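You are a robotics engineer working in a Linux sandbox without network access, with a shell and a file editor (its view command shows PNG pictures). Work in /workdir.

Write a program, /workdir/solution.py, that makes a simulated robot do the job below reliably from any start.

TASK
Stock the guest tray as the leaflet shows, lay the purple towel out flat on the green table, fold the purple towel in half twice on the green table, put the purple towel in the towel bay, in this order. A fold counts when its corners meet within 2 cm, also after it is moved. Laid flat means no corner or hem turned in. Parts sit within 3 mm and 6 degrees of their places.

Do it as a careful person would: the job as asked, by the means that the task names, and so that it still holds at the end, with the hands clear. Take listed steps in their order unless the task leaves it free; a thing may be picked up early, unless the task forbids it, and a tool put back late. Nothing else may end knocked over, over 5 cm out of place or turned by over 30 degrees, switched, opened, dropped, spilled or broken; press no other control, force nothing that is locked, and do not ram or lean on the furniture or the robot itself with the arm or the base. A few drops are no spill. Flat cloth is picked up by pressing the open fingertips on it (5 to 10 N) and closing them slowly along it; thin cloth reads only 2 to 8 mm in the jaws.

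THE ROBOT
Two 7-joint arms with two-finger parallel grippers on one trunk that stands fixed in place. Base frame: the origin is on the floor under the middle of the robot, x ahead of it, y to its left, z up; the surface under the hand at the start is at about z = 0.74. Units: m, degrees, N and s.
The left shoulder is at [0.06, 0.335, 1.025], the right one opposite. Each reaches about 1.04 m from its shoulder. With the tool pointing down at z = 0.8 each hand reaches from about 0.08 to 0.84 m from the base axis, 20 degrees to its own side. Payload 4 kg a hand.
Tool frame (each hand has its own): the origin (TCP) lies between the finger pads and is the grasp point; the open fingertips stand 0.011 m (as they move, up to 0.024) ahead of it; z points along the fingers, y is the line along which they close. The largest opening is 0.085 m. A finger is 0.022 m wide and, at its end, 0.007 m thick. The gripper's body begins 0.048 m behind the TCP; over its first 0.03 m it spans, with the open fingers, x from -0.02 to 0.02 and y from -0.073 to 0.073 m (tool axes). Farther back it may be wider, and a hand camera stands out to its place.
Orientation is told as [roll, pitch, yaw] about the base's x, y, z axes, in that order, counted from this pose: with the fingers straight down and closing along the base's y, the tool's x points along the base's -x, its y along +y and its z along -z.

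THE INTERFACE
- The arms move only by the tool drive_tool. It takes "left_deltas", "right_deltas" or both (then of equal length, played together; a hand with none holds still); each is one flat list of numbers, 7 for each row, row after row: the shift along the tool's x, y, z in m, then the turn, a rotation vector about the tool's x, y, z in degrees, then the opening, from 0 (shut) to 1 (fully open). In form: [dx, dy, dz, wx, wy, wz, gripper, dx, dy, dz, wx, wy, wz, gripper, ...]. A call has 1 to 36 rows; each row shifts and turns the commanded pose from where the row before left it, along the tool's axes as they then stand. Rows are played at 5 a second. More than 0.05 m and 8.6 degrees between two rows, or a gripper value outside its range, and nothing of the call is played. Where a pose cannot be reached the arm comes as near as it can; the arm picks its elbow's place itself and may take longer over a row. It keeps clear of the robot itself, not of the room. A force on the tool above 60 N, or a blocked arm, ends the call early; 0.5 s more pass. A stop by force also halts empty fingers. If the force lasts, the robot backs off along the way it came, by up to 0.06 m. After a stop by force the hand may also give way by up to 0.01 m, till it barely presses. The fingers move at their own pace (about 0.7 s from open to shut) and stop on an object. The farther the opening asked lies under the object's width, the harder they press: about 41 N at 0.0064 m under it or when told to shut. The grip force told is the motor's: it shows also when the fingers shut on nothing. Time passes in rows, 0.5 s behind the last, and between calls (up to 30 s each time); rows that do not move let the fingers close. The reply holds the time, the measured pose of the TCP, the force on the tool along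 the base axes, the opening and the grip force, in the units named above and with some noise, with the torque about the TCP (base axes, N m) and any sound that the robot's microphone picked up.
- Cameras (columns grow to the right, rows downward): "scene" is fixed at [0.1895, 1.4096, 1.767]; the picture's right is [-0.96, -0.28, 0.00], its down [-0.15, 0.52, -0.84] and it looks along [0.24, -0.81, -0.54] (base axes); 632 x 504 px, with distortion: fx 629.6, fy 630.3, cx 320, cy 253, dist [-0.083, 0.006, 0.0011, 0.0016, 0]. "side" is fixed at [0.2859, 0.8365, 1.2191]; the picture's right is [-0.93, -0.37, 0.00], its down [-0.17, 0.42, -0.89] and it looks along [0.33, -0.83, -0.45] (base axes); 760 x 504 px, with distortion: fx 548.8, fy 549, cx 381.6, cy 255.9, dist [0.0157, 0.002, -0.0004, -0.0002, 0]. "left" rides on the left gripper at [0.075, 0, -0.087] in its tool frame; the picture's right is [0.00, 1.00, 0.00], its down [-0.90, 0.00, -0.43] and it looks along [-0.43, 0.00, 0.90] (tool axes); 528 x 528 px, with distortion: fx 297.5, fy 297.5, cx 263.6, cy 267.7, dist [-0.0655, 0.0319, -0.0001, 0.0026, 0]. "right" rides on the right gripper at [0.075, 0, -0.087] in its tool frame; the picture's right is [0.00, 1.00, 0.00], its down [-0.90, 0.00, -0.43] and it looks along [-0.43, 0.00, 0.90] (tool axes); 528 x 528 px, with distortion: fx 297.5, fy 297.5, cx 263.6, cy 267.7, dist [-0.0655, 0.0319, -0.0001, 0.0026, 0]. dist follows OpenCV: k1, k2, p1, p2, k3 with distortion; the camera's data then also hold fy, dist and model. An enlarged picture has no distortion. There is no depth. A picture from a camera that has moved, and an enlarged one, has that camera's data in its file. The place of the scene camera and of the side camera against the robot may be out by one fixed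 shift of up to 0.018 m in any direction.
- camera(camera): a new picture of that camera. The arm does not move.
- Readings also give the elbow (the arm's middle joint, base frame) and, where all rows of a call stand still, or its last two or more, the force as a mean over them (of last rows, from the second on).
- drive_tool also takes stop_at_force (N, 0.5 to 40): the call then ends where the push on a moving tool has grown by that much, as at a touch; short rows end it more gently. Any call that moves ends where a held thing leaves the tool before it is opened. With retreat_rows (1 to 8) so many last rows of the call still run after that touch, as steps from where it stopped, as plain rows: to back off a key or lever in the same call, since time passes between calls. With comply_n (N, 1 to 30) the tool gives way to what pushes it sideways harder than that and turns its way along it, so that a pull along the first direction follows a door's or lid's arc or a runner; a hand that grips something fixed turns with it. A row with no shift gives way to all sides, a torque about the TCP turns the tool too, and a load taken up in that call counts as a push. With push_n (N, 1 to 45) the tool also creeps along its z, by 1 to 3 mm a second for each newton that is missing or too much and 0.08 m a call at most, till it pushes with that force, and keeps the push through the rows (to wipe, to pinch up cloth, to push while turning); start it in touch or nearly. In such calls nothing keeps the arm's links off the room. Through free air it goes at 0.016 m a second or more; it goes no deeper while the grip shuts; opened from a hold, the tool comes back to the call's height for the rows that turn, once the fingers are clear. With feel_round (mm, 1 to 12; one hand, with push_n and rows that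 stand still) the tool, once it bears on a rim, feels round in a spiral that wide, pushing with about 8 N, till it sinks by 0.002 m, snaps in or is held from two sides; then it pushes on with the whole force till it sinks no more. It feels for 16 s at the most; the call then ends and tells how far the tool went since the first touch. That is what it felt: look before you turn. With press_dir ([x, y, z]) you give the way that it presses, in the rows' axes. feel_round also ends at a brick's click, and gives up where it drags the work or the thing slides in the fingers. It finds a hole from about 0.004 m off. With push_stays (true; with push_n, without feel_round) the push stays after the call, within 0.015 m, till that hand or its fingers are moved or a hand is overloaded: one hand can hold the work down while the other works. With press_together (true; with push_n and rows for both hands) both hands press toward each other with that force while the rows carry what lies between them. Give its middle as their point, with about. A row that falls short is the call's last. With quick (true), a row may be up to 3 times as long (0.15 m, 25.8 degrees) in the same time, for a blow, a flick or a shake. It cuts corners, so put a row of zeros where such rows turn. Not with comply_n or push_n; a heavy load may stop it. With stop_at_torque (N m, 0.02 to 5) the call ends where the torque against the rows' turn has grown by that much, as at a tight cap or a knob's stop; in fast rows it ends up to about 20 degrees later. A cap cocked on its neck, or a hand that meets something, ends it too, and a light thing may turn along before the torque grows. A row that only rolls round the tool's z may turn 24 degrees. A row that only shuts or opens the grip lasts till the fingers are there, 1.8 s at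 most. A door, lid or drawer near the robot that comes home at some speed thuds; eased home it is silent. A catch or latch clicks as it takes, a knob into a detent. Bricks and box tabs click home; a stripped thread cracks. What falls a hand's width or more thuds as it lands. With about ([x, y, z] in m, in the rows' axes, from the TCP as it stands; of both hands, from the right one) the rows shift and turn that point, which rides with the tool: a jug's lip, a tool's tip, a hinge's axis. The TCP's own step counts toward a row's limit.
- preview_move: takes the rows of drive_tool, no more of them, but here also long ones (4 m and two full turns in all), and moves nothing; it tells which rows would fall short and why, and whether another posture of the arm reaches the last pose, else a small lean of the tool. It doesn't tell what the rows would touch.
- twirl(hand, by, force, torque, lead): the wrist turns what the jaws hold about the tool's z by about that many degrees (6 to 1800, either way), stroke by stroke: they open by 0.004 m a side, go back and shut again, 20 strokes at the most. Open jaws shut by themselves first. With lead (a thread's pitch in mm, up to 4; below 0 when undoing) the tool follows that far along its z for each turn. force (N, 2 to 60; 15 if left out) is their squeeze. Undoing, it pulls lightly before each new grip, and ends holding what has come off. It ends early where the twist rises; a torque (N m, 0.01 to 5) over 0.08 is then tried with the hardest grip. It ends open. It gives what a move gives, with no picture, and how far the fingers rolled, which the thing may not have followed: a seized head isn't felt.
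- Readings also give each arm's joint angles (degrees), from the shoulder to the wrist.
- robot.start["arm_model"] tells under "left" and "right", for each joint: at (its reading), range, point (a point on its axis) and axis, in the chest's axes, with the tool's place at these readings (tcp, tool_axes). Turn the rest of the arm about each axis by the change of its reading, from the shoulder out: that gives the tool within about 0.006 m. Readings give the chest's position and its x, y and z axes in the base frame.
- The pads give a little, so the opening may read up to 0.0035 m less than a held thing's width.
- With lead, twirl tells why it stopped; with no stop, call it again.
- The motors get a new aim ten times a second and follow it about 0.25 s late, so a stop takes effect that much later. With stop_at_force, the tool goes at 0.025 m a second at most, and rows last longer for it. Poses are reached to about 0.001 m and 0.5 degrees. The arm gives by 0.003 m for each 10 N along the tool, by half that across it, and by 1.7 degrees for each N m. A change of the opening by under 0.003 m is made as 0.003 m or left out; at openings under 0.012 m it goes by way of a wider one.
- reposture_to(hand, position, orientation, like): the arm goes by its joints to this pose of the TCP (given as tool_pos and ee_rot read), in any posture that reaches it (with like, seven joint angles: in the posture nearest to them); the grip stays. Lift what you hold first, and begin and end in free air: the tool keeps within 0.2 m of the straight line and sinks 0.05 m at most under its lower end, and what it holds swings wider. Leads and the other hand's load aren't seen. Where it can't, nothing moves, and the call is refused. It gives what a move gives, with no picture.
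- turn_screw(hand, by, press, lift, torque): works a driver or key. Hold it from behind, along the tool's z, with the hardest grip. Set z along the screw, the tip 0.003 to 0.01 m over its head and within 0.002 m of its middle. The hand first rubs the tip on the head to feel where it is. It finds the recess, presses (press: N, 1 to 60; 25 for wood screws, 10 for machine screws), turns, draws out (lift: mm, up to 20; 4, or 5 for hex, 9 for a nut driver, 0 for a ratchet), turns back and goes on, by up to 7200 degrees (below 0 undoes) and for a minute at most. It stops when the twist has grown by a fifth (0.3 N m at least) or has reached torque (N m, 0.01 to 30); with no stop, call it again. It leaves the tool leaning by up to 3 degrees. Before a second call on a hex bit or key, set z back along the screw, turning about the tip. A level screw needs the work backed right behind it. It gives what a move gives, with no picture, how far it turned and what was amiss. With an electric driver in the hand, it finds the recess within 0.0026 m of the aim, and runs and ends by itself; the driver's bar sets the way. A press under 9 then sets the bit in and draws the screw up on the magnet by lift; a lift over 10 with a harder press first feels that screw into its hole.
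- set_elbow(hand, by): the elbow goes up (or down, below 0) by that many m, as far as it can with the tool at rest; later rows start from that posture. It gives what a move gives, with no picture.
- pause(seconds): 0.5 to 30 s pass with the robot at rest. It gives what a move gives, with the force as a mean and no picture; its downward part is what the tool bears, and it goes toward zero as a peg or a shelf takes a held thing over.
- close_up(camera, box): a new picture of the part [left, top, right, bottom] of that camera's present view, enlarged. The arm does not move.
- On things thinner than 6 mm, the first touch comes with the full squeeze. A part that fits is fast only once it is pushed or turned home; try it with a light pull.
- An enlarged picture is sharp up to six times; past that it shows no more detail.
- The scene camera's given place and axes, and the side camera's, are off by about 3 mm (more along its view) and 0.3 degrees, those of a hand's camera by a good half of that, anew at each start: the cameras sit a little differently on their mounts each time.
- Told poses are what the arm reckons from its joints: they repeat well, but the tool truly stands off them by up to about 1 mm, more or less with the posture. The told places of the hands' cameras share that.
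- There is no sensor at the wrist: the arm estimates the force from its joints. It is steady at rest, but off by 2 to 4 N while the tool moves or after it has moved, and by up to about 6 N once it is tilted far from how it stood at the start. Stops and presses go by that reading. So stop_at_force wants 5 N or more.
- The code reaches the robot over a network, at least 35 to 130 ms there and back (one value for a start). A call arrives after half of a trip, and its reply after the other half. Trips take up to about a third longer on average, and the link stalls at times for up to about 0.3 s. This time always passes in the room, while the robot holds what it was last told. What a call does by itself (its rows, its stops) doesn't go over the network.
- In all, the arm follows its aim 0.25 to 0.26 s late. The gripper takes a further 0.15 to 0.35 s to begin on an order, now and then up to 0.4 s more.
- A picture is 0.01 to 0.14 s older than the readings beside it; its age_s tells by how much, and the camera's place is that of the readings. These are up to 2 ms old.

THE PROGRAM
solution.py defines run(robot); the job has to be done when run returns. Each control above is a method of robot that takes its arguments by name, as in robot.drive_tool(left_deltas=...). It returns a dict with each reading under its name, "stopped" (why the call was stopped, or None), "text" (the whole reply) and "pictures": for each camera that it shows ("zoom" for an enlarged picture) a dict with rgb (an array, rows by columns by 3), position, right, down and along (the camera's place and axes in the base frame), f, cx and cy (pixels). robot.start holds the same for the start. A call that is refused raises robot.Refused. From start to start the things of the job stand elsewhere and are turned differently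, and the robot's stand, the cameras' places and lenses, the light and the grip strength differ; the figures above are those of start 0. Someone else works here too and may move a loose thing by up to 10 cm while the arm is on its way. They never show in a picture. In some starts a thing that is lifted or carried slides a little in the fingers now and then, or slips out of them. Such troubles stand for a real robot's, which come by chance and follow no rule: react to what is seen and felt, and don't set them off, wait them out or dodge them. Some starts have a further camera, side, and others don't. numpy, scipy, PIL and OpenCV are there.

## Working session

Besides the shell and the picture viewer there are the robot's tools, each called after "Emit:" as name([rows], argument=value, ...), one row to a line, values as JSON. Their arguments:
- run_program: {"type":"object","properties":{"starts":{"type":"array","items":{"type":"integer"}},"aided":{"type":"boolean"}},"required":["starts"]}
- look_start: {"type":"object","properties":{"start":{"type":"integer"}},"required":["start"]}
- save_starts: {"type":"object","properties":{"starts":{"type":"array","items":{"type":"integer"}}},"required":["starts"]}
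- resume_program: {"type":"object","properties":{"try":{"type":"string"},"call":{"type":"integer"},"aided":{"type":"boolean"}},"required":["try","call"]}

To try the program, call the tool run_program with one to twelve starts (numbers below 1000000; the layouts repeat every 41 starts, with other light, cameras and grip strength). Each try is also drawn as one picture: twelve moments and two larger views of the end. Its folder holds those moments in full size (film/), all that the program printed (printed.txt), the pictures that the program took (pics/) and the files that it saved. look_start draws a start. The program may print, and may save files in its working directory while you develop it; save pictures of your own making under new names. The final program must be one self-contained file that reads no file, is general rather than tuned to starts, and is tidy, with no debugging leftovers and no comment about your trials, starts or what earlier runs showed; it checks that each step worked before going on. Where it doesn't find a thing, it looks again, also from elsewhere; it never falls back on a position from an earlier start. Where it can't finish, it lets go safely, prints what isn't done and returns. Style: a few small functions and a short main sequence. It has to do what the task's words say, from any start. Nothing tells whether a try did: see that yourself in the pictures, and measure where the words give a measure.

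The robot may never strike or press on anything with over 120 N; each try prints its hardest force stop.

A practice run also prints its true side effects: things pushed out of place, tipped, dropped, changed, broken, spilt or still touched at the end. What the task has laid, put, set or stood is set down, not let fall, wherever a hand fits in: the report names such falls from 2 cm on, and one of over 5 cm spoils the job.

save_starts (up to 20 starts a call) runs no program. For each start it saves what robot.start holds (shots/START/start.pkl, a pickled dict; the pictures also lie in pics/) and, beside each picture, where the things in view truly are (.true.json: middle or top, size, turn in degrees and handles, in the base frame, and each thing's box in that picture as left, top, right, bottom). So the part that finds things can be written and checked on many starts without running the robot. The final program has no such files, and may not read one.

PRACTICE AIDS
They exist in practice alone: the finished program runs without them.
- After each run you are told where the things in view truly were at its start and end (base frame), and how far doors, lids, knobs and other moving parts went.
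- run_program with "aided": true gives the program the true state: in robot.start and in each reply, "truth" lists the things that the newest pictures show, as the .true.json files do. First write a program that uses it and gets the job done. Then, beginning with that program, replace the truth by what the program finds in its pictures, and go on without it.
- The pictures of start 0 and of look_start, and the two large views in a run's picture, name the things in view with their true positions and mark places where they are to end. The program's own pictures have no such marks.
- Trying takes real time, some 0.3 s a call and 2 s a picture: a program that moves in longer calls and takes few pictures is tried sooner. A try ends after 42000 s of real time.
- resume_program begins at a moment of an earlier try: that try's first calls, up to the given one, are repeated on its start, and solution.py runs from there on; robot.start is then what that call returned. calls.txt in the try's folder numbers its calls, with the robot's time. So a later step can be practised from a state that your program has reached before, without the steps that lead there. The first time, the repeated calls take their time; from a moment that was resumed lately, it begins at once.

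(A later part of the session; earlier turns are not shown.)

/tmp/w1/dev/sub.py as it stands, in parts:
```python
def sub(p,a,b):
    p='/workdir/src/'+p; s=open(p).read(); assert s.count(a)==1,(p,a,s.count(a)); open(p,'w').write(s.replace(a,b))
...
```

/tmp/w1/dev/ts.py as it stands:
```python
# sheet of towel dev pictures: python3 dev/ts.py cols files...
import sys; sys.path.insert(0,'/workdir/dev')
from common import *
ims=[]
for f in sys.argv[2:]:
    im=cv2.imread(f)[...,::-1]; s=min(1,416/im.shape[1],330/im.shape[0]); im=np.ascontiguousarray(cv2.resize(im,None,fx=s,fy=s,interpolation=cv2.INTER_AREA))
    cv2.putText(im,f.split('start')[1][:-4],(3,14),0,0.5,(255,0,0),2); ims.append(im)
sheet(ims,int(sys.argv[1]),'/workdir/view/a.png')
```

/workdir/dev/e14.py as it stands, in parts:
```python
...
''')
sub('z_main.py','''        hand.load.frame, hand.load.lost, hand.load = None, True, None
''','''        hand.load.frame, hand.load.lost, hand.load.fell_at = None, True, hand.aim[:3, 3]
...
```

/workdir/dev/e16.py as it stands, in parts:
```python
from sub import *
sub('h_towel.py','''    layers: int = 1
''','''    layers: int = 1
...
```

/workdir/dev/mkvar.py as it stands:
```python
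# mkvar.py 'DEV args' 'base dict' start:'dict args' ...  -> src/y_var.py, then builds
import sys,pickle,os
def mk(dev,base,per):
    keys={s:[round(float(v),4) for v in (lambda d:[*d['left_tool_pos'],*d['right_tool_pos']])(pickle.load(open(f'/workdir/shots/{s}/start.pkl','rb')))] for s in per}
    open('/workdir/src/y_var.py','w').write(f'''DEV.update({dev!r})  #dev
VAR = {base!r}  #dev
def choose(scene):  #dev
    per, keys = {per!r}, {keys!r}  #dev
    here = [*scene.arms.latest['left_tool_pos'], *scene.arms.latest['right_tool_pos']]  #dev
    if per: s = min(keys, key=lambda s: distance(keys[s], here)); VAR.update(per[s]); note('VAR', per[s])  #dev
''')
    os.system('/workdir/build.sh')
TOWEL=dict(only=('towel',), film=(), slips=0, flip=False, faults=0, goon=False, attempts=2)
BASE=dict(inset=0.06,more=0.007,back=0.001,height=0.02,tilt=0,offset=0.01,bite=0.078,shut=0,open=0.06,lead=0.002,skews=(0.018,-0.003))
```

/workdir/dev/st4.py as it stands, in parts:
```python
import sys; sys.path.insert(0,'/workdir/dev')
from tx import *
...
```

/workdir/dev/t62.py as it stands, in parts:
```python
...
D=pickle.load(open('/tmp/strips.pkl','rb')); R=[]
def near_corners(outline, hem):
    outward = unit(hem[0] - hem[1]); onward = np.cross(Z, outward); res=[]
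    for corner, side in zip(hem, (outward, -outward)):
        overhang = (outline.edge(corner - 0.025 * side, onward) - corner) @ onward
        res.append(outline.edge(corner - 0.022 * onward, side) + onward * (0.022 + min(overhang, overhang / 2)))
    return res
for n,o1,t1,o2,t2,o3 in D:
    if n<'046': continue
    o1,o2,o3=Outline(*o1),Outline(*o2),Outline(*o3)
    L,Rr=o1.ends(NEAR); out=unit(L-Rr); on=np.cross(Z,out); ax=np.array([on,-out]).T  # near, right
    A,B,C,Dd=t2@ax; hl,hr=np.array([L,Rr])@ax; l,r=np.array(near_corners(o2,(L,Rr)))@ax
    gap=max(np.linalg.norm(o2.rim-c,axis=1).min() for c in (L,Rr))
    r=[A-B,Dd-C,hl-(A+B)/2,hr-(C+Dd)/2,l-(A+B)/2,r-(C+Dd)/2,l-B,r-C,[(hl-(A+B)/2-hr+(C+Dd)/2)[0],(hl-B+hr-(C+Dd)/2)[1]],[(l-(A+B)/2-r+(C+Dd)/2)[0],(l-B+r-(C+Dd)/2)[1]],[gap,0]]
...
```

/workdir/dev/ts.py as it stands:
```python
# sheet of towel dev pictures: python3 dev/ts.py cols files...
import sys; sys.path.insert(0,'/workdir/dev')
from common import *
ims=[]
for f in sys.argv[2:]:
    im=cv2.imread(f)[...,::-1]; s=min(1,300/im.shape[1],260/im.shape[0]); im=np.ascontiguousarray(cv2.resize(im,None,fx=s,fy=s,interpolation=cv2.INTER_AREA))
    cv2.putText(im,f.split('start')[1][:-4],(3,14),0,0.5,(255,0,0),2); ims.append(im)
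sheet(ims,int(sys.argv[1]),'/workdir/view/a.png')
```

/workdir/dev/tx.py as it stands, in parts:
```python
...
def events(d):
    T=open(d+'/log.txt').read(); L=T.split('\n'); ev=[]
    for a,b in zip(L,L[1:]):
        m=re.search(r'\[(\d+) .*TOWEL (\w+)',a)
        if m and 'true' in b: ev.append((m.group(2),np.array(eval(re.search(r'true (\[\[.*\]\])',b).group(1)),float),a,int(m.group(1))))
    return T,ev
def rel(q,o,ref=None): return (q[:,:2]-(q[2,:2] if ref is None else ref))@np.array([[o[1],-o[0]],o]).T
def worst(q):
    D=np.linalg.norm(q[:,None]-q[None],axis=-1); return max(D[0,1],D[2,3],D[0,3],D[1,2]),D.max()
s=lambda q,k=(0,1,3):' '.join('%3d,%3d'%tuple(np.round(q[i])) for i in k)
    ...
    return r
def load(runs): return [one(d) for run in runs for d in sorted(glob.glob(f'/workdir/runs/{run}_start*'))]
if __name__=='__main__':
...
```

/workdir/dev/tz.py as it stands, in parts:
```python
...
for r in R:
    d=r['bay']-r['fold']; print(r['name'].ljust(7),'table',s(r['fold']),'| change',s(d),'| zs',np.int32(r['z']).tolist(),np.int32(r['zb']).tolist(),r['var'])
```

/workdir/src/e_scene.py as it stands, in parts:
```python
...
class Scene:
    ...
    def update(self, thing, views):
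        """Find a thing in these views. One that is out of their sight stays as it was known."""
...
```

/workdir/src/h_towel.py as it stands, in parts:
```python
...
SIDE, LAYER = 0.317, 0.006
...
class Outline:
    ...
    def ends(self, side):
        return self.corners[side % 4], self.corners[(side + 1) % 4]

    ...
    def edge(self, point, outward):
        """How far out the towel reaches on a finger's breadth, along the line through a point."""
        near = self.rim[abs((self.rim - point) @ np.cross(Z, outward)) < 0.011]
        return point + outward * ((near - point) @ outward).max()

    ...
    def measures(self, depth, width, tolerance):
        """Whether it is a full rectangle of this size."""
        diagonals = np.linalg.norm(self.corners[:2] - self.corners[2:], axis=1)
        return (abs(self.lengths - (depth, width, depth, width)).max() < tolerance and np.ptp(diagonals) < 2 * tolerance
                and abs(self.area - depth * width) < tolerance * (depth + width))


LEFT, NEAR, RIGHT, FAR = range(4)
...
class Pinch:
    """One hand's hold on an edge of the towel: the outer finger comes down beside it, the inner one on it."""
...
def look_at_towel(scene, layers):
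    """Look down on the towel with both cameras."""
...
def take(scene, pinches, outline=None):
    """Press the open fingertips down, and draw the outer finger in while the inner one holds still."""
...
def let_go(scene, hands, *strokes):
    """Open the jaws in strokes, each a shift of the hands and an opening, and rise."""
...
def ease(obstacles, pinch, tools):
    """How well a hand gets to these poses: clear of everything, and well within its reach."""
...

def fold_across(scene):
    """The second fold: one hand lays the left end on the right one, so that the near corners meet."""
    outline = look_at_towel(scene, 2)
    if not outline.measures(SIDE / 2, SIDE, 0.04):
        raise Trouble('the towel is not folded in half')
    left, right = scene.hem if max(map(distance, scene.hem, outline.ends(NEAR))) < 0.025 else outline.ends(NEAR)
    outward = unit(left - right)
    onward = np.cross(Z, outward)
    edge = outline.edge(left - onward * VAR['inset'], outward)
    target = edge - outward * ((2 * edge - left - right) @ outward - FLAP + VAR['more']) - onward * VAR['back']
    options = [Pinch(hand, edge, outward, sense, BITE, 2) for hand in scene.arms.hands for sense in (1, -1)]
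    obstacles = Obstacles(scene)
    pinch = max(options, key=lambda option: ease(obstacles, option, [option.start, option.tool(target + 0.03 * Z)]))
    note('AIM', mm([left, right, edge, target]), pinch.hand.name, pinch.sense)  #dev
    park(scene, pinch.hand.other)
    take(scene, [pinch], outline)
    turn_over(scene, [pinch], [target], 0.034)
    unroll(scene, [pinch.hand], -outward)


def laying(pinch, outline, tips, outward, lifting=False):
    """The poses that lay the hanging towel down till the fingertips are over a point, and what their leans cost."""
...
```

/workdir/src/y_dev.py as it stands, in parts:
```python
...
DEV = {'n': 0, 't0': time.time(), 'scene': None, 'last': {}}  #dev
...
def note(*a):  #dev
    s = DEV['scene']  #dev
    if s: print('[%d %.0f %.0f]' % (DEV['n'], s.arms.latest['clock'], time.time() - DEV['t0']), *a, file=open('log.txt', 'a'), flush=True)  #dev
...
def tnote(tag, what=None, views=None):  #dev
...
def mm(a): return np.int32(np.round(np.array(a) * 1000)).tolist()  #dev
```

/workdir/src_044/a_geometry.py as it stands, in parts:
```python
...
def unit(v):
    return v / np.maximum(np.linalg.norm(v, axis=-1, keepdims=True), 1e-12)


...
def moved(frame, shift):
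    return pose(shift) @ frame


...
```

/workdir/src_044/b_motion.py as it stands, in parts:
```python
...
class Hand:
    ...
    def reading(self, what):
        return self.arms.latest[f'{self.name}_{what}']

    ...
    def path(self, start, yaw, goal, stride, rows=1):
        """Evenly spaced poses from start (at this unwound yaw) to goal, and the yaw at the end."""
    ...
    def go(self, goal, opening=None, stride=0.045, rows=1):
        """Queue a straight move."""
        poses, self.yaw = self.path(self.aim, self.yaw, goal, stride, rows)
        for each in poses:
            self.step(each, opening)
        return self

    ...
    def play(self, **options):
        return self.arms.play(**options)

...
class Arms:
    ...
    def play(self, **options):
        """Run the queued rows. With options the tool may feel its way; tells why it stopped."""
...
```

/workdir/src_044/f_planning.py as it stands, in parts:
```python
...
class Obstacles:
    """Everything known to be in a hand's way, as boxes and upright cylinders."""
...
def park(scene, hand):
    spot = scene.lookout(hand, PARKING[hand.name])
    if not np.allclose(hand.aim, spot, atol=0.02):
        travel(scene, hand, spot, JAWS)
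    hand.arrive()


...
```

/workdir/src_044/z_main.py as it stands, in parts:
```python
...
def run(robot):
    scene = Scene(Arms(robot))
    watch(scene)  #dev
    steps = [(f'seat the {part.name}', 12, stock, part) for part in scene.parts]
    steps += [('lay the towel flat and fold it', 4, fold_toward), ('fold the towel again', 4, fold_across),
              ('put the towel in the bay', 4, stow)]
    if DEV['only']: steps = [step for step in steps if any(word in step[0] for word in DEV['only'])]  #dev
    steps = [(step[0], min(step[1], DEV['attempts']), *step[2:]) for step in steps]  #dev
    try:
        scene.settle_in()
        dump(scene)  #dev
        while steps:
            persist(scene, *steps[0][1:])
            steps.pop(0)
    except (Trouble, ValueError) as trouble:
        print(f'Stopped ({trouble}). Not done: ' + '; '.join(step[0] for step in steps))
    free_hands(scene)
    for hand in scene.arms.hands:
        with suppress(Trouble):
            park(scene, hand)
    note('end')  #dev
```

```bash
cd /workdir/dev && cat > /tmp/e.py <<'E'
import sys; sys.path.insert(0,'/workdir/dev')
from sub import *
sub('h_towel.py','''def fold_across(scene):''','''def near_corners(outline, hem):
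    """Where the near corners of the folded strip lie, going by its outline and by where the lower hem lay before."""
    if max(np.linalg.norm(outline.rim - corner, axis=1).min() for corner in hem) > 0.018:
        hem = outline.ends(NEAR)
    leftward = unit(hem[0] - hem[1])
    onward = np.cross(Z, leftward)
    for corner, outward in zip(hem, (leftward, -leftward)):
        overhang = (outline.edge(corner - 0.025 * outward, onward) - corner) @ onward
        yield outline.edge(corner - 0.022 * onward, outward) + onward * (0.022 + min(overhang, overhang / 2))


def fold_across(scene):''')
sub('h_towel.py','''    left, right = scene.hem if max(map(distance, scene.hem, outline.ends(NEAR))) < 0.025 else outline.ends(NEAR)
''','''    left, right = near_corners(outline, scene.hem)
''')
sub('z_main.py','''    if DEV['only']: steps''','''    if DEV.get('trial'): steps[-1] = ('towel trial', 1, trial)  #dev
    if DEV['only']: steps''')
E
python3 /tmp/e.py && cat > ../src/y_trial.py <<'E'
def true_corners():  #dev
    return mm([t for t in DEV.get('truth') or [] if t['name'] == 'purple towel' and 'own_corners' in t][0]['own_corners'])  #dev
def trial(scene):  #dev
    hand = scene.arms.right; base = dict(VAR)  #dev
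    for name in VAR['plan']:  #dev
        VAR.clear(); VAR.update(base); VAR.update(base['kinds'][name])  #dev
        outline = look_at_towel(scene, 4); before = true_corners()  #dev
        if not outline.measures(SIDE / 2, SIDE / 2, 0.035): return  #dev
        right = unit(np.mean(outline.ends(RIGHT), axis=0) - np.mean(outline.ends(LEFT), axis=0)); near = np.cross(right, Z); side = VAR.get('side', 'R')  #dev
        if side == 'R': outward = right; edge = outline.edge(outline.middle + VAR['offset'] * near, outward)  #dev
        if side == 'N': outward = near; edge = outline.edge(outline.middle + VAR['offset'] * right, outward)  #dev
        if side == 'F': outward = -near; edge = outline.edge(outline.middle + VAR['offset'] * right, outward)  #dev
        if side == 'D': outward = unit(outline.corners[2] - outline.middle); edge = outline.edge(outline.middle, outward)  #dev
        obstacles = Obstacles(scene)  #dev
        pinch = max([Pinch(hand, edge, outward, sense, VAR['bite'], 4, VAR['shut']) for sense in (1, -1)], key=lambda p: ease(obstacles, p, [p.start]))  #dev
        park(scene, hand.other); take(scene, [pinch]); pinched = true_corners(); width = hand.reading('width')  #dev
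        tips = pinch.edge - pinch.outward * pinch.flap  #dev
        if VAR.get('lift', True):  #dev
            for tool in laying(pinch, outline, tips, outward, True)[0][::-1]: hand.go(tool, stride=0.018)  #dev
            for tool in laying(pinch, outline, tips + 0.008 * outward, outward)[0][1:]: hand.go(tool, stride=0.015)  #dev
        start = hand.aim  #dev
        for a, b, c in VAR.get('wiggle', ()): hand.go(moved(start, a * outward + b * np.cross(Z, outward) + c * Z), stride=0.01)  #dev
        hand.play(); laid = true_corners(); tnote('in')  #dev
        w = hand.reading('width'); strokes = []  #dev
        for opening, lead, up in VAR.get('strokes') or [(VAR['open'], VAR['lead'], 0.005)]: strokes.append((((opening - w) / 2 + lead) * outward + up * Z, opening)); w = opening  #dev
        let_go(scene, [hand], *strokes)  #dev
        note('REP', repr((name, np.round(right[:2], 3).tolist(), before, pinched, laid, true_corners(), round(width, 4))))  #dev
    look_at_towel(scene, 4)  #dev
E
cat > rp.py <<'E'
# repeats of the stow on the table: change of A,B,D relative to C (near, open end)
from tx import *
import collections
K=collections.defaultdict(list); verbose='-v' in sys.argv
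for run in [a for a in sys.argv[1:] if a[0]!='-']:
  for d in sorted(glob.glob(f'/workdir/runs/{run}_start*')):
    for i,l in enumerate(re.findall(r'REP (.*)',open(d+'/log.txt').read())):
        name,o,b,p,la,a,w=eval(l); o=np.array(o); b,p,la,a=[np.array(x,float) for x in (b,p,la,a)]
        K[name].append((d.split('/')[-1].replace('_start','_')+'.%d'%i,rel(b,o),rel(a,o),a[:,2]-740,w,rel(p,o),rel(la,o)))
for name,v in sorted(K.items()):
    ch=np.array([x[2]-x[1] for x in v]); c=ch-ch.mean(1,keepdims=True); dev=c-c.mean(0)
    print('##',name,len(v),'mean',s(ch.mean(0)),'| sd of corners near',np.round(np.sqrt((dev**2).sum(0)/max(len(v)-1,1))[:,0],1),'out',np.round(np.sqrt((dev**2).sum(0)/max(len(v)-1,1))[:,1],1),'rms %.1f'%np.sqrt((c**2).mean()))
    if verbose:
        for x in v: print('  ',x[0].ljust(9),s(x[1]),'| change',s(x[2]-x[1]),'| z',np.int32(x[3]).tolist(),'w%2d'%(x[4]*1000),'[%2d>%2d]'%(worst(x[1])[1],worst(x[2])[1]))
E
cat > /tmp/e.py <<'E'
import sys; sys.path.insert(0,'/workdir/dev')
from mkvar import *
BASE.update(inset=0.06,more=0.005,back=0.0035,skews=(0.016,-0.001))
wig=[(0.01,0,0),(0,0.009,0),(-0.008,0,0),(0,-0.007,0),(0.006,0,0),(0,0.005,0),(-0.004,0,0),(0,-0.003,0),(0,0,0)]
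BASE['kinds']=dict(base={},tilt=dict(tilt=-25,height=0.025),near=dict(offset=0.042,bite=0.06),diag=dict(side='D',bite=0.07),far=dict(offset=-0.03),wig=dict(wiggle=wig),hem=dict(side='N'),small=dict(bite=0.05,open=0.05))
names=['base','tilt','near','diag','far','wig','hem','small']
mk(dict(TOWEL, own=('in',),trial=True), BASE, {s:dict(plan=[names[(i*3+k)%8] for k in range(6)]) for i,s in enumerate([1,6,9,12,14,19,21])})
E
python3 /tmp/e.py
```

```text
2077 solution.py
```

Emit:
run_program(starts=[1,6,9,12,14,19,21], aided=true)

```text
start 1: the program ran to its end; ended at 221 s after 101 calls; force stops 0; side effects: none; picture: runs/048_start1/film.png
truly, at the start (base frame, m): guest tray middle [0.641, -0.495, 0.753], turned 103.0 degrees; green rinsing cup middle [0.298, 0.28, 0.781], turned -123.0 degrees; green cup lid middle [0.416, 0.291, 0.761], turned -88.0 degrees; shampoo bottle middle [0.59, 0.182, 0.79], turned -88.0 degrees; body wash bottle middle [0.52, 0.179, 0.79], turned -88.0 degrees; white soap dish middle [0.368, 0.175, 0.756], turned 95.0 degrees; yellow soap bar middle [0.44, 0.192, 0.759], turned -88.0 degrees; toothbrush box middle [0.591, 0.317, 0.827], turned -88.0 degrees; toothbrush box middle [0.593, 0.257, 0.827], turned -88.0 degrees; purple towel middle [0.511, -0.099, 0.754], its own corners [[0.647, 0.015, 0.743], [0.403, 0.078, 0.744], [0.388, -0.213, 0.743], [0.583, -0.277, 0.758]], 63% lying open; green table top [0.67, -0.1, 0.74], turned -90.0 degrees; towel bay top [0.709, -0.48, 0.745], turned 103.0 degrees; grey parts board middle [0.473, 0.238, 0.753], turned -88.0 degrees
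truly, at the end (base frame, m): guest tray middle [0.641, -0.495, 0.753], turned 103.0 degrees; green rinsing cup middle [0.298, 0.28, 0.781], turned -123.0 degrees; green cup lid middle [0.416, 0.291, 0.761], turned -88.0 degrees; shampoo bottle middle [0.59, 0.182, 0.79], turned -88.0 degrees; body wash bottle middle [0.52, 0.179, 0.79], turned -88.0 degrees; white soap dish middle [0.368, 0.175, 0.756], turned 95.0 degrees; yellow soap bar middle [0.44, 0.192, 0.759], turned -88.0 degrees; toothbrush box middle [0.591, 0.317, 0.827], turned -88.0 degrees; toothbrush box middle [0.593, 0.257, 0.827], turned -88.0 degrees; purple towel middle [0.369, -0.16, 0.755], its own corners [[0.305, -0.237, 0.754], [0.305, -0.236, 0.765], [0.312, -0.242, 0.743], [0.306, -0.241, 0.747]], 25% lying open; green table top [0.67, -0.1, 0.74], turned -90.0 degrees; towel bay top [0.709, -0.48, 0.745], turned 103.0 degrees; grey parts board middle [0.473, 0.238, 0.753], turned -88.0 degrees

start 6: the program ran to its end; ended at 269 s after 122 calls; force stops 0; side effects: none; picture: runs/048_start6/film.png
truly, at the start (base frame, m): guest tray middle [0.564, -0.446, 0.753], turned -89.0 degrees; green rinsing cup middle [0.519, 0.276, 0.784], turned -92.0 degrees; green cup lid middle [0.429, 0.279, 0.761], turned -92.0 degrees; shampoo bottle middle [0.595, 0.158, 0.79], turned -92.0 degrees; body wash bottle middle [0.525, 0.161, 0.79], turned -92.0 degrees; white soap dish middle [0.325, 0.218, 0.755], turned 37.0 degrees; yellow soap bar middle [0.445, 0.179, 0.759], turned -92.0 degrees; toothbrush box middle [0.605, 0.293, 0.827], turned -92.0 degrees; toothbrush box middle [0.603, 0.233, 0.827], turned -92.0 degrees; purple towel middle [0.503, -0.072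, 0.754], its own corners [[0.658, 0.013, 0.743], [0.428, 0.121, 0.746], [0.36, -0.159, 0.743], [0.538, -0.26, 0.758]], 63% lying open; green table top [0.67, -0.1, 0.74], turned -90.0 degrees; towel bay top [0.494, -0.447, 0.745], turned -89.0 degrees; grey parts board middle [0.482, 0.222, 0.753], turned -92.0 degrees; leaflet middle [0.818, -0.088, 0.873], turned -87.0 degrees
truly, at the end (base frame, m): guest tray middle [0.564, -0.446, 0.753], turned -89.0 degrees; green rinsing cup middle [0.519, 0.276, 0.784], turned -92.0 degrees; green cup lid middle [0.429, 0.279, 0.761], turned -92.0 degrees; shampoo bottle middle [0.595, 0.158, 0.79], turned -92.0 degrees; body wash bottle middle [0.525, 0.161, 0.79], turned -92.0 degrees; white soap dish middle [0.325, 0.218, 0.755], turned 37.0 degrees; yellow soap bar middle [0.445, 0.179, 0.759], turned -92.0 degrees; toothbrush box middle [0.605, 0.293, 0.827], turned -92.0 degrees; toothbrush box middle [0.603, 0.233, 0.827], turned -92.0 degrees; purple towel middle [0.376, -0.176, 0.753], its own corners [[0.3, -0.257, 0.748], [0.293, -0.256, 0.756], [0.278, -0.142, 0.757], [0.304, -0.254, 0.743]], 28% lying open; green table top [0.67, -0.1, 0.74], turned -90.0 degrees; towel bay top [0.494, -0.447, 0.745], turned -89.0 degrees; grey parts board middle [0.482, 0.222, 0.753], turned -92.0 degrees
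truly, parts that move: brown carton front bottom flap turns from 90 (shut) to 0 (open) degrees: 0 at the start, 0 to 0 on the way, 0 at the end; brown carton back bottom flap turns from 90 (shut) to 0 (open) degrees: 0 at the start, 0 to 0 on the way, 0 at the end; brown carton left bottom flap turns from 90 (shut) to 0 (open) degrees: 0 at the start, 0 to 0 on the way, 0 at the end

start 9: the program ran to its end; ended at 286 s after 121 calls; force stops 0; side effects: none; picture: runs/048_start9/film.png
truly, at the start (base frame, m): guest tray middle [0.661, -0.553, 0.753], turned -48.0 degrees; green rinsing cup middle [0.602, 0.295, 0.784], turned -87.0 degrees; green cup lid middle [0.425, 0.294, 0.761], turned 144.0 degrees; shampoo bottle middle [0.688, 0.185, 0.79], turned -87.0 degrees; body wash bottle middle [0.619, 0.181, 0.79], turned -87.0 degrees; white soap dish middle [0.412, 0.185, 0.755], turned 143.0 degrees; yellow soap bar middle [0.538, 0.191, 0.759], turned -87.0 degrees; toothbrush box middle [0.685, 0.32, 0.827], turned -87.0 degrees; toothbrush box middle [0.689, 0.26, 0.827], turned -87.0 degrees; purple towel middle [0.599, -0.118, 0.754], its own corners [[0.756, -0.037, 0.743], [0.533, 0.079, 0.744], [0.454, -0.202, 0.743], [0.629, -0.307, 0.758]], 63% lying open; green table top [0.77, -0.1, 0.74], turned -90.0 degrees; towel bay top [0.609, -0.6, 0.745], turned -48.0 degrees; grey parts board middle [0.57, 0.238, 0.753], turned -87.0 degrees
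truly, at the end (base frame, m): guest tray middle [0.661, -0.553, 0.753], turned -48.0 degrees; green rinsing cup middle [0.602, 0.295, 0.784], turned -87.0 degrees; green cup lid middle [0.425, 0.294, 0.761], turned 144.0 degrees; shampoo bottle middle [0.688, 0.185, 0.79], turned -87.0 degrees; body wash bottle middle [0.619, 0.181, 0.79], turned -87.0 degrees; white soap dish middle [0.412, 0.185, 0.755], turned 143.0 degrees; yellow soap bar middle [0.538, 0.191, 0.759], turned -87.0 degrees; toothbrush box middle [0.685, 0.32, 0.827], turned -87.0 degrees; toothbrush box middle [0.689, 0.26, 0.827], turned -87.0 degrees; purple towel middle [0.469, -0.18, 0.755], its own corners [[0.402, -0.258, 0.746], [0.397, -0.25, 0.748], [0.429, -0.253, 0.743], [0.408, -0.256, 0.743]], 26% lying open; green table top [0.77, -0.1, 0.74], turned -90.0 degrees; towel bay top [0.609, -0.6, 0.745], turned -48.0 degrees; grey parts board middle [0.57, 0.238, 0.753], turned -87.0 degrees
truly, parts that move: brown carton back bottom flap turns from 90 (shut) to 0 (open) degrees: 0 at the start, 0 to 0 on the way, 0 at the end; brown carton right bottom flap turns from 90 (shut) to 0 (open) degrees: -0 at the start, -0 to -0 on the way, -0 at the end; brown carton front bottom flap turns from 90 (shut) to 0 (open) degrees: 0 at the start, 0 to 0 on the way, 0 at the end; brown carton left bottom flap turns from 90 (shut) to 0 (open) degrees: 0 at the start, 0 to 0 on the way, 0 at the end

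start 12: the program ran to its end; ended at 272 s after 122 calls; force stops 0; side effects: none; picture: runs/048_start12/film.png
truly, at the start (base frame, m): guest tray middle [0.674, -0.57, 0.753], turned -46.0 degrees; green rinsing cup middle [0.428, 0.313, 0.784], turned 43.0 degrees; green cup lid middle [0.508, 0.303, 0.761], turned -99.0 degrees; shampoo bottle middle [0.658, 0.163, 0.79], turned -99.0 degrees; body wash bottle middle [0.589, 0.174, 0.79], turned -99.0 degrees; white soap dish middle [0.433, 0.214, 0.756], turned -99.0 degrees; yellow soap bar middle [0.513, 0.201, 0.759], turned -99.0 degrees; toothbrush box middle [0.684, 0.295, 0.827], turned -99.0 degrees; toothbrush box middle [0.675, 0.236, 0.827], turned -99.0 degrees; purple towel middle [0.6, -0.078, 0.754], its own corners [[0.735, 0.035, 0.743], [0.492, 0.099, 0.744], [0.477, -0.192, 0.743], [0.671, -0.256, 0.758]], 62% lying open; green table top [0.77, -0.1, 0.74], turned -90.0 degrees; towel bay top [0.624, -0.619, 0.745], turned -46.0 degrees; grey parts board middle [0.554, 0.24, 0.753], turned -99.0 degrees
truly, at the end (base frame, m): guest tray middle [0.674, -0.57, 0.753], turned -46.0 degrees; green rinsing cup middle [0.428, 0.313, 0.784], turned 43.0 degrees; green cup lid middle [0.508, 0.303, 0.761], turned -99.0 degrees; shampoo bottle middle [0.658, 0.163, 0.79], turned -99.0 degrees; body wash bottle middle [0.589, 0.174, 0.79], turned -99.0 degrees; white soap dish middle [0.433, 0.214, 0.756], turned -99.0 degrees; yellow soap bar middle [0.513, 0.201, 0.759], turned -99.0 degrees; toothbrush box middle [0.684, 0.295, 0.827], turned -99.0 degrees; toothbrush box middle [0.675, 0.236, 0.827], turned -99.0 degrees; purple towel middle [0.471, -0.174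, 0.756], its own corners [[0.392, -0.247, 0.761], [0.393, -0.238, 0.767], [0.415, -0.238, 0.755], [0.402, -0.258, 0.758]], 27% lying open; green table top [0.77, -0.1, 0.74], turned -90.0 degrees; towel bay top [0.624, -0.619, 0.745], turned -46.0 degrees; grey parts board middle [0.554, 0.24, 0.753], turned -99.0 degrees
truly, parts that move: brown carton back bottom flap turns from 90 (shut) to 0 (open) degrees: 0 at the start, 0 to 0 on the way, 0 at the end; brown carton front bottom flap turns from 90 (shut) to 0 (open) degrees: 0 at the start, 0 to 0 on the way, 0 at the end; brown carton left bottom flap turns from 90 (shut) to 0 (open) degrees: 0 at the start, 0 to 0 on the way, 0 at the end

start 14: the program ran to its end; ended at 256 s after 115 calls; force stops 0; side effects: none; picture: runs/048_start14/film.png
truly, at the start (base frame, m): guest tray middle [0.658, -0.42, 0.753], turned -7.0 degrees; green rinsing cup middle [0.596, 0.429, 0.784], turned -94.0 degrees; green cup lid middle [0.506, 0.435, 0.761], turned -94.0 degrees; shampoo bottle middle [0.423, 0.468, 0.79], turned -126.0 degrees; body wash bottle middle [0.597, 0.313, 0.79], turned -94.0 degrees; white soap dish middle [0.412, 0.344, 0.756], turned -172.0 degrees; yellow soap bar middle [0.518, 0.334, 0.759], turned -94.0 degrees; toothbrush box middle [0.682, 0.442, 0.827], turned -94.0 degrees; toothbrush box middle [0.677, 0.382, 0.827], turned -94.0 degrees; purple towel middle [0.626, 0.077, 0.754], its own corners [[0.759, 0.194, 0.743], [0.515, 0.253, 0.744], [0.505, -0.039, 0.743], [0.7, -0.099, 0.758]], 63% lying open; green table top [0.77, 0.05, 0.74], turned -90.0 degrees; towel bay top [0.649, -0.489, 0.745], turned -7.0 degrees; grey parts board middle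 [0.557, 0.376, 0.753], turned -94.0 degrees
truly, at the end (base frame, m): guest tray middle [0.658, -0.42, 0.753], turned -7.0 degrees; green rinsing cup middle [0.596, 0.429, 0.784], turned -94.0 degrees; green cup lid middle [0.506, 0.435, 0.761], turned -94.0 degrees; shampoo bottle middle [0.423, 0.468, 0.79], turned -126.0 degrees; body wash bottle middle [0.597, 0.313, 0.79], turned -94.0 degrees; white soap dish middle [0.412, 0.344, 0.756], turned -172.0 degrees; yellow soap bar middle [0.518, 0.334, 0.759], turned -94.0 degrees; toothbrush box middle [0.682, 0.442, 0.827], turned -94.0 degrees; toothbrush box middle [0.677, 0.382, 0.827], turned -94.0 degrees; purple towel middle [0.499, -0.067, 0.755], its own corners [[0.438, -0.148, 0.751], [0.422, -0.139, 0.755], [0.431, -0.137, 0.75], [0.452, -0.163, 0.749]], 26% lying open; green table top [0.77, 0.05, 0.74], turned -90.0 degrees; towel bay top [0.649, -0.489, 0.745], turned -7.0 degrees; grey parts board middle [0.557, 0.376, 0.753], turned -94.0 degrees
truly, parts that move: brown carton back bottom flap turns from 90 (shut) to 0 (open) degrees: 0 at the start, 0 to 0 on the way, 0 at the end; brown carton front bottom flap turns from 90 (shut) to 0 (open) degrees: 0 at the start, 0 to 0 on the way, 0 at the end; brown carton left bottom flap turns from 90 (shut) to 0 (open) degrees: 0 at the start, 0 to 0 on the way, 0 at the end

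start 19: the program ran to its end; ended at 322 s after 144 calls; force stops 0; side effects: none; picture: runs/048_start19/film.png
truly, at the start (base frame, m): guest tray middle [0.534, -0.403, 0.753], turned -90.0 degrees; green rinsing cup middle [0.569, 0.312, 0.784], turned -100.0 degrees; green cup lid middle [0.48, 0.328, 0.761], turned -100.0 degrees; shampoo bottle middle [0.39, 0.343, 0.79], turned 48.0 degrees; body wash bottle middle [0.559, 0.197, 0.79], turned -100.0 degrees; white soap dish middle [0.357, 0.247, 0.754], turned -65.0 degrees; yellow soap bar middle [0.483, 0.226, 0.759], turned -100.0 degrees; toothbrush box middle [0.656, 0.318, 0.827], turned -100.0 degrees; toothbrush box middle [0.646, 0.259, 0.827], turned -100.0 degrees; purple towel middle [0.532, -0.053, 0.754], its own corners [[0.672, 0.054, 0.743], [0.433, 0.129, 0.744], [0.404, -0.162, 0.743], [0.595, -0.235, 0.758]], 63% lying open; green table top [0.72, -0.05, 0.74], turned -90.0 degrees; towel bay top [0.464, -0.403, 0.745], turned -90.0 degrees; grey parts board middle [0.525, 0.264, 0.753], turned -100.0 degrees; leaflet middle [0.865, -0.122, 0.873], turned -84.0 degrees
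truly, at the end (base frame, m): guest tray middle [0.534, -0.403, 0.753], turned -90.0 degrees; green rinsing cup middle [0.569, 0.312, 0.784], turned -100.0 degrees; green cup lid middle [0.48, 0.328, 0.761], turned -100.0 degrees; shampoo bottle middle [0.39, 0.343, 0.79], turned 48.0 degrees; body wash bottle middle [0.559, 0.197, 0.79], turned -100.0 degrees; white soap dish middle [0.357, 0.247, 0.754], turned -65.0 degrees; yellow soap bar middle [0.483, 0.226, 0.759], turned -100.0 degrees; toothbrush box middle [0.656, 0.318, 0.827], turned -100.0 degrees; toothbrush box middle [0.646, 0.259, 0.827], turned -100.0 degrees; purple towel middle [0.416, -0.146, 0.755], its own corners [[0.35, -0.228, 0.751], [0.345, -0.218, 0.761], [0.345, -0.216, 0.743], [0.36, -0.238, 0.743]], 26% lying open; green table top [0.72, -0.05, 0.74], turned -90.0 degrees; towel bay top [0.464, -0.403, 0.745], turned -90.0 degrees; grey parts board middle [0.525, 0.264, 0.753], turned -100.0 degrees
truly, parts that move: brown carton back bottom flap turns from 90 (shut) to 0 (open) degrees: 0 at the start, 0 to 0 on the way, 0 at the end; brown carton front bottom flap turns from 90 (shut) to 0 (open) degrees: 0 at the start, 0 to 0 on the way, 0 at the end
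Trouble: the towel does not lie flat

start 21: the program ran to its end; ended at 245 s after 113 calls; force stops 0; side effects: none; picture: runs/048_start21/film.png
truly, at the start (base frame, m): guest tray middle [0.656, -0.427, 0.753], turned -40.0 degrees; green rinsing cup middle [0.609, 0.399, 0.784], turned -94.0 degrees; green cup lid middle [0.519, 0.405, 0.761], turned -94.0 degrees; shampoo bottle middle [0.441, 0.27, 0.79], turned 14.0 degrees; body wash bottle middle [0.454, 0.411, 0.79], turned 168.0 degrees; white soap dish middle [0.404, 0.348, 0.754], turned 180.0 degrees; yellow soap bar middle [0.533, 0.304, 0.759], turned -94.0 degrees; toothbrush box middle [0.695, 0.414, 0.827], turned -94.0 degrees; toothbrush box middle [0.692, 0.354, 0.827], turned -94.0 degrees; purple towel middle [0.626, 0.025, 0.754], its own corners [[0.754, 0.147, 0.743], [0.508, 0.196, 0.744], [0.51, -0.095, 0.743], [0.707, -0.148, 0.758]], 63% lying open; green table top [0.77, 0.0, 0.74], turned -90.0 degrees; towel bay top [0.611, -0.48, 0.745], turned -40.0 degrees; grey parts board middle [0.571, 0.346, 0.753], turned -94.0 degrees
truly, at the end (base frame, m): guest tray middle [0.656, -0.427, 0.753], turned -40.0 degrees; green rinsing cup middle [0.609, 0.399, 0.784], turned -94.0 degrees; green cup lid middle [0.519, 0.405, 0.761], turned -94.0 degrees; shampoo bottle middle [0.441, 0.27, 0.79], turned 14.0 degrees; body wash bottle middle [0.454, 0.411, 0.79], turned 168.0 degrees; white soap dish middle [0.404, 0.348, 0.754], turned 180.0 degrees; yellow soap bar middle [0.533, 0.304, 0.759], turned -94.0 degrees; toothbrush box middle [0.695, 0.414, 0.827], turned -94.0 degrees; toothbrush box middle [0.692, 0.354, 0.827], turned -94.0 degrees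; purple towel middle [0.471, -0.056, 0.754], its own corners [[0.393, -0.131, 0.743], [0.394, -0.128, 0.752], [0.428, -0.143, 0.743], [0.419, -0.15, 0.746]], 27% lying open; green table top [0.77, 0.0, 0.74], turned -90.0 degrees; towel bay top [0.611, -0.48, 0.745], turned -40.0 degrees; grey parts board middle [0.571, 0.346, 0.753], turned -94.0 degrees
truly, parts that move: brown carton front bottom flap turns from 90 (shut) to 0 (open) degrees: 0 at the start, 0 to 0 on the way, 0 at the end
```

```bash
cd /workdir/dev && python3 tx.py 048 | cut -c1-100; python3 rp.py 048 -v
```

```text
048_1   d2 T0 l1  AB,DC   0, 10  -2, -5 | aim  -6,  6 | ABD   2,  2  -7, -1   2, -5 zB 24 [ 9  9] {p
048_12  d2 T0 r1  AB,DC   3, 14  -2,  0 | aim  -7, 11 | ABD   5,  4  -4,  5   2,  0 zB 24 [ 9  9] {p
048_14  d1 T0 l1  AB,DC   1, 13 -10, -1 | aim  -8, 10 | ABD  -5,  3 -12,  3  -7,  0 zB 23 [12 12] {p
048_19  d5 T1 l1  AB,DC   2, 17   0, -6 | aim  -5,  5 | ABD   6, -2  -1, -4   3, -5 zB 24 [ 7  7] {p
048_21  d1 T0 l1  AB,DC  -6, 10  -6,  1 | aim  -2, 11 | ABD   4,  6   2,  1  -3,  3 zB 20 [ 7  7] {p
048_6   d2 T0 l1  AB,DC  -2, 15  -3, -4 | aim  -2, -1 | ABD  -6,  1  -2, -4   0, -4 zB 27 [ 7  7] {p
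048_9   d2 T0 r1  AB,DC   0, 10  -3, -1 | aim  -7,  9 | ABD   0, 12  -5,  4   0, -1 zB 27 [12 12] {p
## base 5 mean  -1, 13  -1, 13   1, 18 | sd of corners near [7.7 3.5 7.7 7.1] out [4.9 7.  6.4 6. ] rms 7.5
   048_1.0     2,  2  -7, -1   2, -5 | change  -6, 20   0, 25  -5, 19 | z [3, 21, 3, 3] w15 [ 9>25]
   048_14.4    5, 16  12,  9 -27,  1 | change  -2, -4   4, -7  19, 19 | z [12, 17, 7, 7] w13 [39>31]
   048_19.1   20, -7  17,-10  15, -5 | change -17, 21 -17, 22 -17, 22 | z [8, 18, 3, 3] w11 [21>17]
   048_6.5   -35, 91 -31, 96 -39, 90 | change   3, 21   6, 17   3, 19 | z [8, 16, 17, 3] w14 [100>117]
   048_9.2    21,  8  41,  1  30,  2 | change  18,  9   1,  7   4, 10 | z [7, 13, 3, 3] w16 [41>42]
## diag 5 mean  -4, 10  -1, 12  -7, 10 | sd of corners near [3.1 2.4 8.9 4.3] out [ 6.9  7.4 20.2  6. ] rms 9.0
   048_1.3     2, -5  -3,-10   3, -2 | change   4, -1   9,  3   3, -1 | z [14, 25, 3, 7] w51 [10> 9]
   048_12.2    4,  6   3,  1   2,  6 | change  -1,  2   1,  3  -4,  1 | z [13, 23, 3, 7] w11 [ 7> 8]
   048_21.1    3,  5   5, -2  -2,  3 | change   4, -2   7,  1  -2,  1 | z [8, 12, 3, 7] w11 [ 8>16]
   048_6.0    -6,  1  -2, -4   0, -4 | change -25, 58 -19, 61 -30, 57 | z [6, 17, 3, 3] w57 [ 7>66]
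   048_9.5    32, 10  33,  1  25,  8 | change  -4, -9  -2, -8  -4, -8 | z [6, 8, 3, 3] w12 [33>32]
## far 4 mean   6, -4  15, -6  -1, -1 | sd of corners near [ 8.7  4.6 11.7  5.8] out [ 6.9 10.9  9.7  8.4] rms 8.9
   048_12.3    4,  8   4,  4  -1,  7 | change  35,-20  35,-22  17, -4 | z [3, 9, 3, 5] w16 [ 8>43]
   048_14.0   -5,  3 -12,  3  -7, -1 | change   3,  0  11, -6   0,  5 | z [15, 21, 3, 10] w14 [12> 9]
   048_21.2    7,  3  12,  0  -4,  4 | change  -8,-14   3,-18  -4, -5 | z [8, 23, 3, 9] w13 [16>28]
   048_6.1   -38, 54 -28, 54 -36, 48 | change  -6, 17  11, 23 -18, -2 | z [3, 28, 11, 3] w14 [66>84]
## hem 5 mean   9, -6  12, -7  12, -6 | sd of corners near [3.1 8.8 8.5 4. ] out [1.6 2.9 5.  1.5] rms 6.1
   048_12.5   27, 16  35, 11   9, 27 | change  -4, -9 -13,-13   5, -8 | z [21, 27, 15, 18] w16 [36>24]
   048_14.2    0,  9   2,  2  -6, 15 | change  21,-15  28,-16  21,-14 | z [3, 7, 3, 3] w15 [16>33]
   048_21.4   15, -9  18,-16 -11,  5 | change  20, -6  17, -5  23, -7 | z [3, 10, 3, 7] w14 [35>40]
   048_6.3   -17, 82 -16, 80 -23, 84 | change   2,  2   5,  3   3,  1 | z [8, 16, 3, 3] w33 [87>87]
   048_9.0     0, 12  -5,  4   0, -1 | change   7, -4  21, -5   9, -2 | z [7, 18, 3, 6] w13 [12>16]
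## near 5 mean  -2, -1   0, -3  -2,  0 | sd of corners near [1.3 1.1 1.8 1.5] out [1.4 1.3 1.1 1.1] rms 1.6
   048_1.2     3, -2  -1, -5   2, -1 | change   0, -3   0, -5   1,  0 | z [14, 24, 3, 9] w12 [ 5>10]
   048_12.1    8,  8   5,  3   6,  7 | change  -4, -2  -2, -2  -4, -1 | z [12, 27, 3, 6] w12 [11> 7]
   048_19.3    0,  9   1,  4  -9, 20 | change  -5,  3  -1, -2  -6,  2 | z [11, 21, 3, 3] w10 [21>26]
   048_21.0    4,  6   2,  1  -3,  3 | change  -1, -1   3, -3   1,  0 | z [13, 23, 3, 8] w12 [ 7> 8]
   048_9.4    30, 13  33,  2  26, 10 | change   2, -3   1, -2   0, -3 | z [6, 14, 3, 3] w14 [32>33]
## small 5 mean   0,  6   2,  8  -5,  5 | sd of corners near [ 3.5  5.6 14.3 11.4] out [5.1 5.4 5.5 5.1] rms 7.6
   048_14.3   21, -7  29,-16  15,  0 | change -14, 22 -16, 24 -42,  5 | z [20, 24, 9, 5] w 9 [33>39]
   048_19.0    6, -2  -1, -4   3, -5 | change  15, -5  19, -6  12,  1 | z [6, 20, 3, 3] w 8 [ 7>21]
   048_21.5   33,-19  33,-25  12, -2 | change   0,  3   0,  6  -2,  8 | z [3, 12, 3, 6] w 9 [40>37]
   048_6.4   -18, 84 -14, 83 -23, 84 | change -17,  8 -16, 13 -16,  6 | z [8, 15, 17, 3] w 9 [87>100]
   048_9.1     7,  8  16, -1   9, -2 | change  14,  1  25,  4  21,  6 | z [3, 14, 3, 3] w13 [16>40]
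## tilt 5 mean  -2, -5   0, -8  -3,  1 | sd of corners near [2.3 3.  5.9 1.9] out [3.2 4.3 8.  1.8] rms 4.7
   048_1.1    -5, 22  -8, 24  -4, 14 | change   8,-24   7,-29   6,-15 | z [14, 22, 3, 9] w17 [25> 5]
   048_12.0    5,  4  -4,  5   2,  0 | change   3,  4   9, -2   4,  7 | z [12, 21, 3, 7] w13 [ 9>11]
   048_14.5    3, 12  16,  1  -8, 21 | change  -9,  0  -7,  0 -10,  7 | z [11, 15, 10, 9] w15 [31>38]
   048_19.2    2, 14  -1, 12  -4, 17 | change  -2, -5   2, -8  -5,  3 | z [11, 23, 3, 3] w14 [17>21]
   048_9.3    40, 14  43,  4  35,  9 | change -11,  1 -10,  0 -10,  3 | z [7, 13, 3, 3] w15 [42>32]
## wig 4 mean   6, 11  -1,  9   3, 19 | sd of corners near [8.8 8.1 6.4 8.8] out [4.2 7.6 7.9 9.7] rms 8.5
   048_12.4   40,-11  40,-17  15,  3 | change -13, 28  -6, 29  -7, 24 | z [3, 19, 10, 3] w14 [43>36]
   048_14.1   -2,  3  -1, -3  -7,  5 | change   2,  6   3,  5   0, 10 | z [14, 20, 3, 10] w13 [ 9>16]
   048_21.3   -1,-11  15,-18  -8, -1 | change  16,  2   3,  2  -3,  6 | z [3, 9, 3, 8] w14 [28>35]
   048_6.2   -46, 71 -18, 76 -55, 46 | change  20,  9  -6,  2  23, 35 | z [7, 17, 10, 3] w14 [84>87]
```

```bash
cd /workdir
python3 - <<'E'
import glob,os,re
L=[]
for s,i in ((1,2),(12,1),(19,3),(21,0),(9,4)):
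    d=f'runs/048_start{s}'; ins=sorted(glob.glob(d+'/t*_in.jpg')); looks=sorted(glob.glob(d+'/t*_look.jpg'))
    f=ins[i]; L+=[[l for l in looks if l<f][-1],f,[l for l in looks if l>f][0]]
os.system('python3 dev/ts.py 6 '+' '.join(L+sorted(glob.glob('runs/048_start19/t*_look.jpg'))[:7]+sorted(glob.glob('runs/047_start19/t*_look.jpg'))[:5]))
E
grep -E "TOWEL (look|pinched|laid|let go)|true|flat spot" runs/048_start19/log.txt | cut -c1-130 | head -48 | grep -v -E "TOWEL (laid|let)"
```

```text
[17 34 116] TOWEL look [[673, 56], [431, 128], [402, -163], [592, -240]] [252 291 205 306] 0.06
[17 34 116]    true [[672, 54, 743], [433, 129, 744], [404, -162, 743], [595, -235, 758]] 0.63 0.783
[17 34 116] flat spot 0.0335 [504. -56. 740.] yaw 0.0 tilt 0.0
[20 42 165] TOWEL pinched [('left', 0.0087, 'G23.7', [-2.1, -0.8, 7.6], array([0.4778, 0.0626, 0.7668]), np.float64(0.0432), [38.4
[20 42 165]    true [[672, 54, 743], [442, 107, 743], [446, -165, 744], [595, -235, 758]] 0.58 0.782
[21 46 195]    true [[666, 61, 743], [365, 86, 743], [395, -208, 753], [597, -232, 759]] 0.77 0.78
[22 50 215]    true [[666, 61, 743], [349, 99, 743], [365, -212, 743], [598, -231, 759]] 0.84 0.78
[25 52 223] TOWEL look [[666, 62], [349, 101], [363, -213], [594, -238]] [319 314 232 307] 0.0809
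[25 52 223]    true [[666, 61, 743], [349, 99, 743], [365, -212, 743], [598, -231, 759]] 0.84 0.78
[25 52 223] flat spot 0.0335 [504. -56. 740.] yaw 0.0 tilt 0.0
[28 60 261] TOWEL pinched [('left', 0.0067, 'G13.0', [-1.9, 0.5, 5.5], array([0.3943, 0.0829, 0.7667]), np.float64(0.0458), [45.4,
[28 60 261]    true [[666, 61, 743], [393, 99, 742], [407, -208, 747], [599, -231, 758]] 0.75 0.78
[30 70 359]    true [[669, 103, 743], [393, 98, 750], [394, -211, 757], [667, -214, 743]] 0.91 0.774
[31 74 391]    true [[669, 103, 743], [382, 103, 745], [349, -207, 743], [667, -214, 743]] 0.97 0.761
[34 76 398] TOWEL look [[669, 104], [384, 103], [347, -206], [666, -215]] [285 311 319 319] 0.0943
[34 76 398]    true [[669, 103, 743], [382, 103, 745], [349, -207, 743], [667, -214, 743]] 0.97 0.761
[34 76 399] flat spot 0.0335 [504. -56. 740.] yaw 0.0 tilt 0.0
[37 84 449] TOWEL pinched [('left', 0.0064, 'G17.8', [-3.2, 0.4, 6.9], array([0.4208, 0.0774, 0.766 ]), np.float64(0.0464), [42.1,
[37 84 449]    true [[668, 103, 743], [422, 97, 749], [390, -210, 746], [667, -214, 743]] 0.89 0.773
[39 95 556]    true [[635, 134, 743], [396, 101, 758], [395, -213, 754], [672, -181, 743]] 0.88 0.781
[40 98 579]    true [[635, 134, 743], [363, 98, 751], [357, -213, 743], [672, -181, 743]] 0.97 0.77
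[43 101 589] TOWEL look [[635, 136], [361, 98], [356, -213], [671, -182]] [277 311 317 319] 0.0935
[43 101 589]    true [[635, 134, 743], [363, 98, 751], [357, -213, 743], [672, -181, 743]] 0.97 0.77
[43 101 590] flat spot 0.0335 [504. -56. 740.] yaw 0.0 tilt 0.0
[46 109 659] TOWEL pinched [('left', 0.0045, 'G42.8', [-0.8, 0.8, 6.3], array([0.4066, 0.0763, 0.7662]), np.float64(0.0476), [45.9
[46 109 659]    true [[635, 134, 743], [407, 95, 753], [398, -213, 744], [672, -181, 743]] 0.88 0.776
[48 119 789]    true [[628, 140, 743], [394, 100, 763], [395, -211, 752], [670, -175, 743]] 0.88 0.785
[49 123 817]    true [[628, 140, 743], [347, 100, 749], [355, -213, 743], [670, -174, 743]] 0.99 0.764
[52 126 824] TOWEL look [[628, 141], [345, 97], [353, -211], [670, -175]] [286 308 318 319] 0.0948
[52 126 824]    true [[628, 140, 743], [347, 100, 749], [355, -213, 743], [670, -174, 743]] 0.99 0.764
[52 126 824] flat spot 0.0335 [504. -56. 740.] yaw 0.0 tilt 0.0
[55 134 873] TOWEL pinched [('left', 0.0067, 'G8.1', [-1.6, 0.0, 7.3], array([0.3884, 0.0759, 0.7664]), np.float64(0.0453), [49.1,
[55 134 873]    true [[627, 141, 743], [386, 100, 748], [396, -210, 745], [669, -174, 743]] 0.88 0.772
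[57 144 1001]    true [[641, 132, 743], [395, 106, 757], [396, -213, 752], [672, -186, 743]] 0.86 0.78
[58 148 1024]    true [[641, 132, 743], [329, 97, 743], [359, -216, 743], [672, -186, 743]] 1.0 0.75
[77 177 1094] TOWEL look [[641, 133], [329, 98], [357, -216], [672, -186]] [313 314 316 320] 0.0969
[77 177 1094]    true [[641, 132, 743], [329, 97, 743], [359, -216, 743], [672, -186, 743]] 1.0 0.75
[81 185 1132] TOWEL pinched [('left', 0.0059, 'G18.6', [3.8, 0.5, 6.1], array([0.6007, 0.113 , 0.766 ]), np.float64(0.0444), [29.4
```

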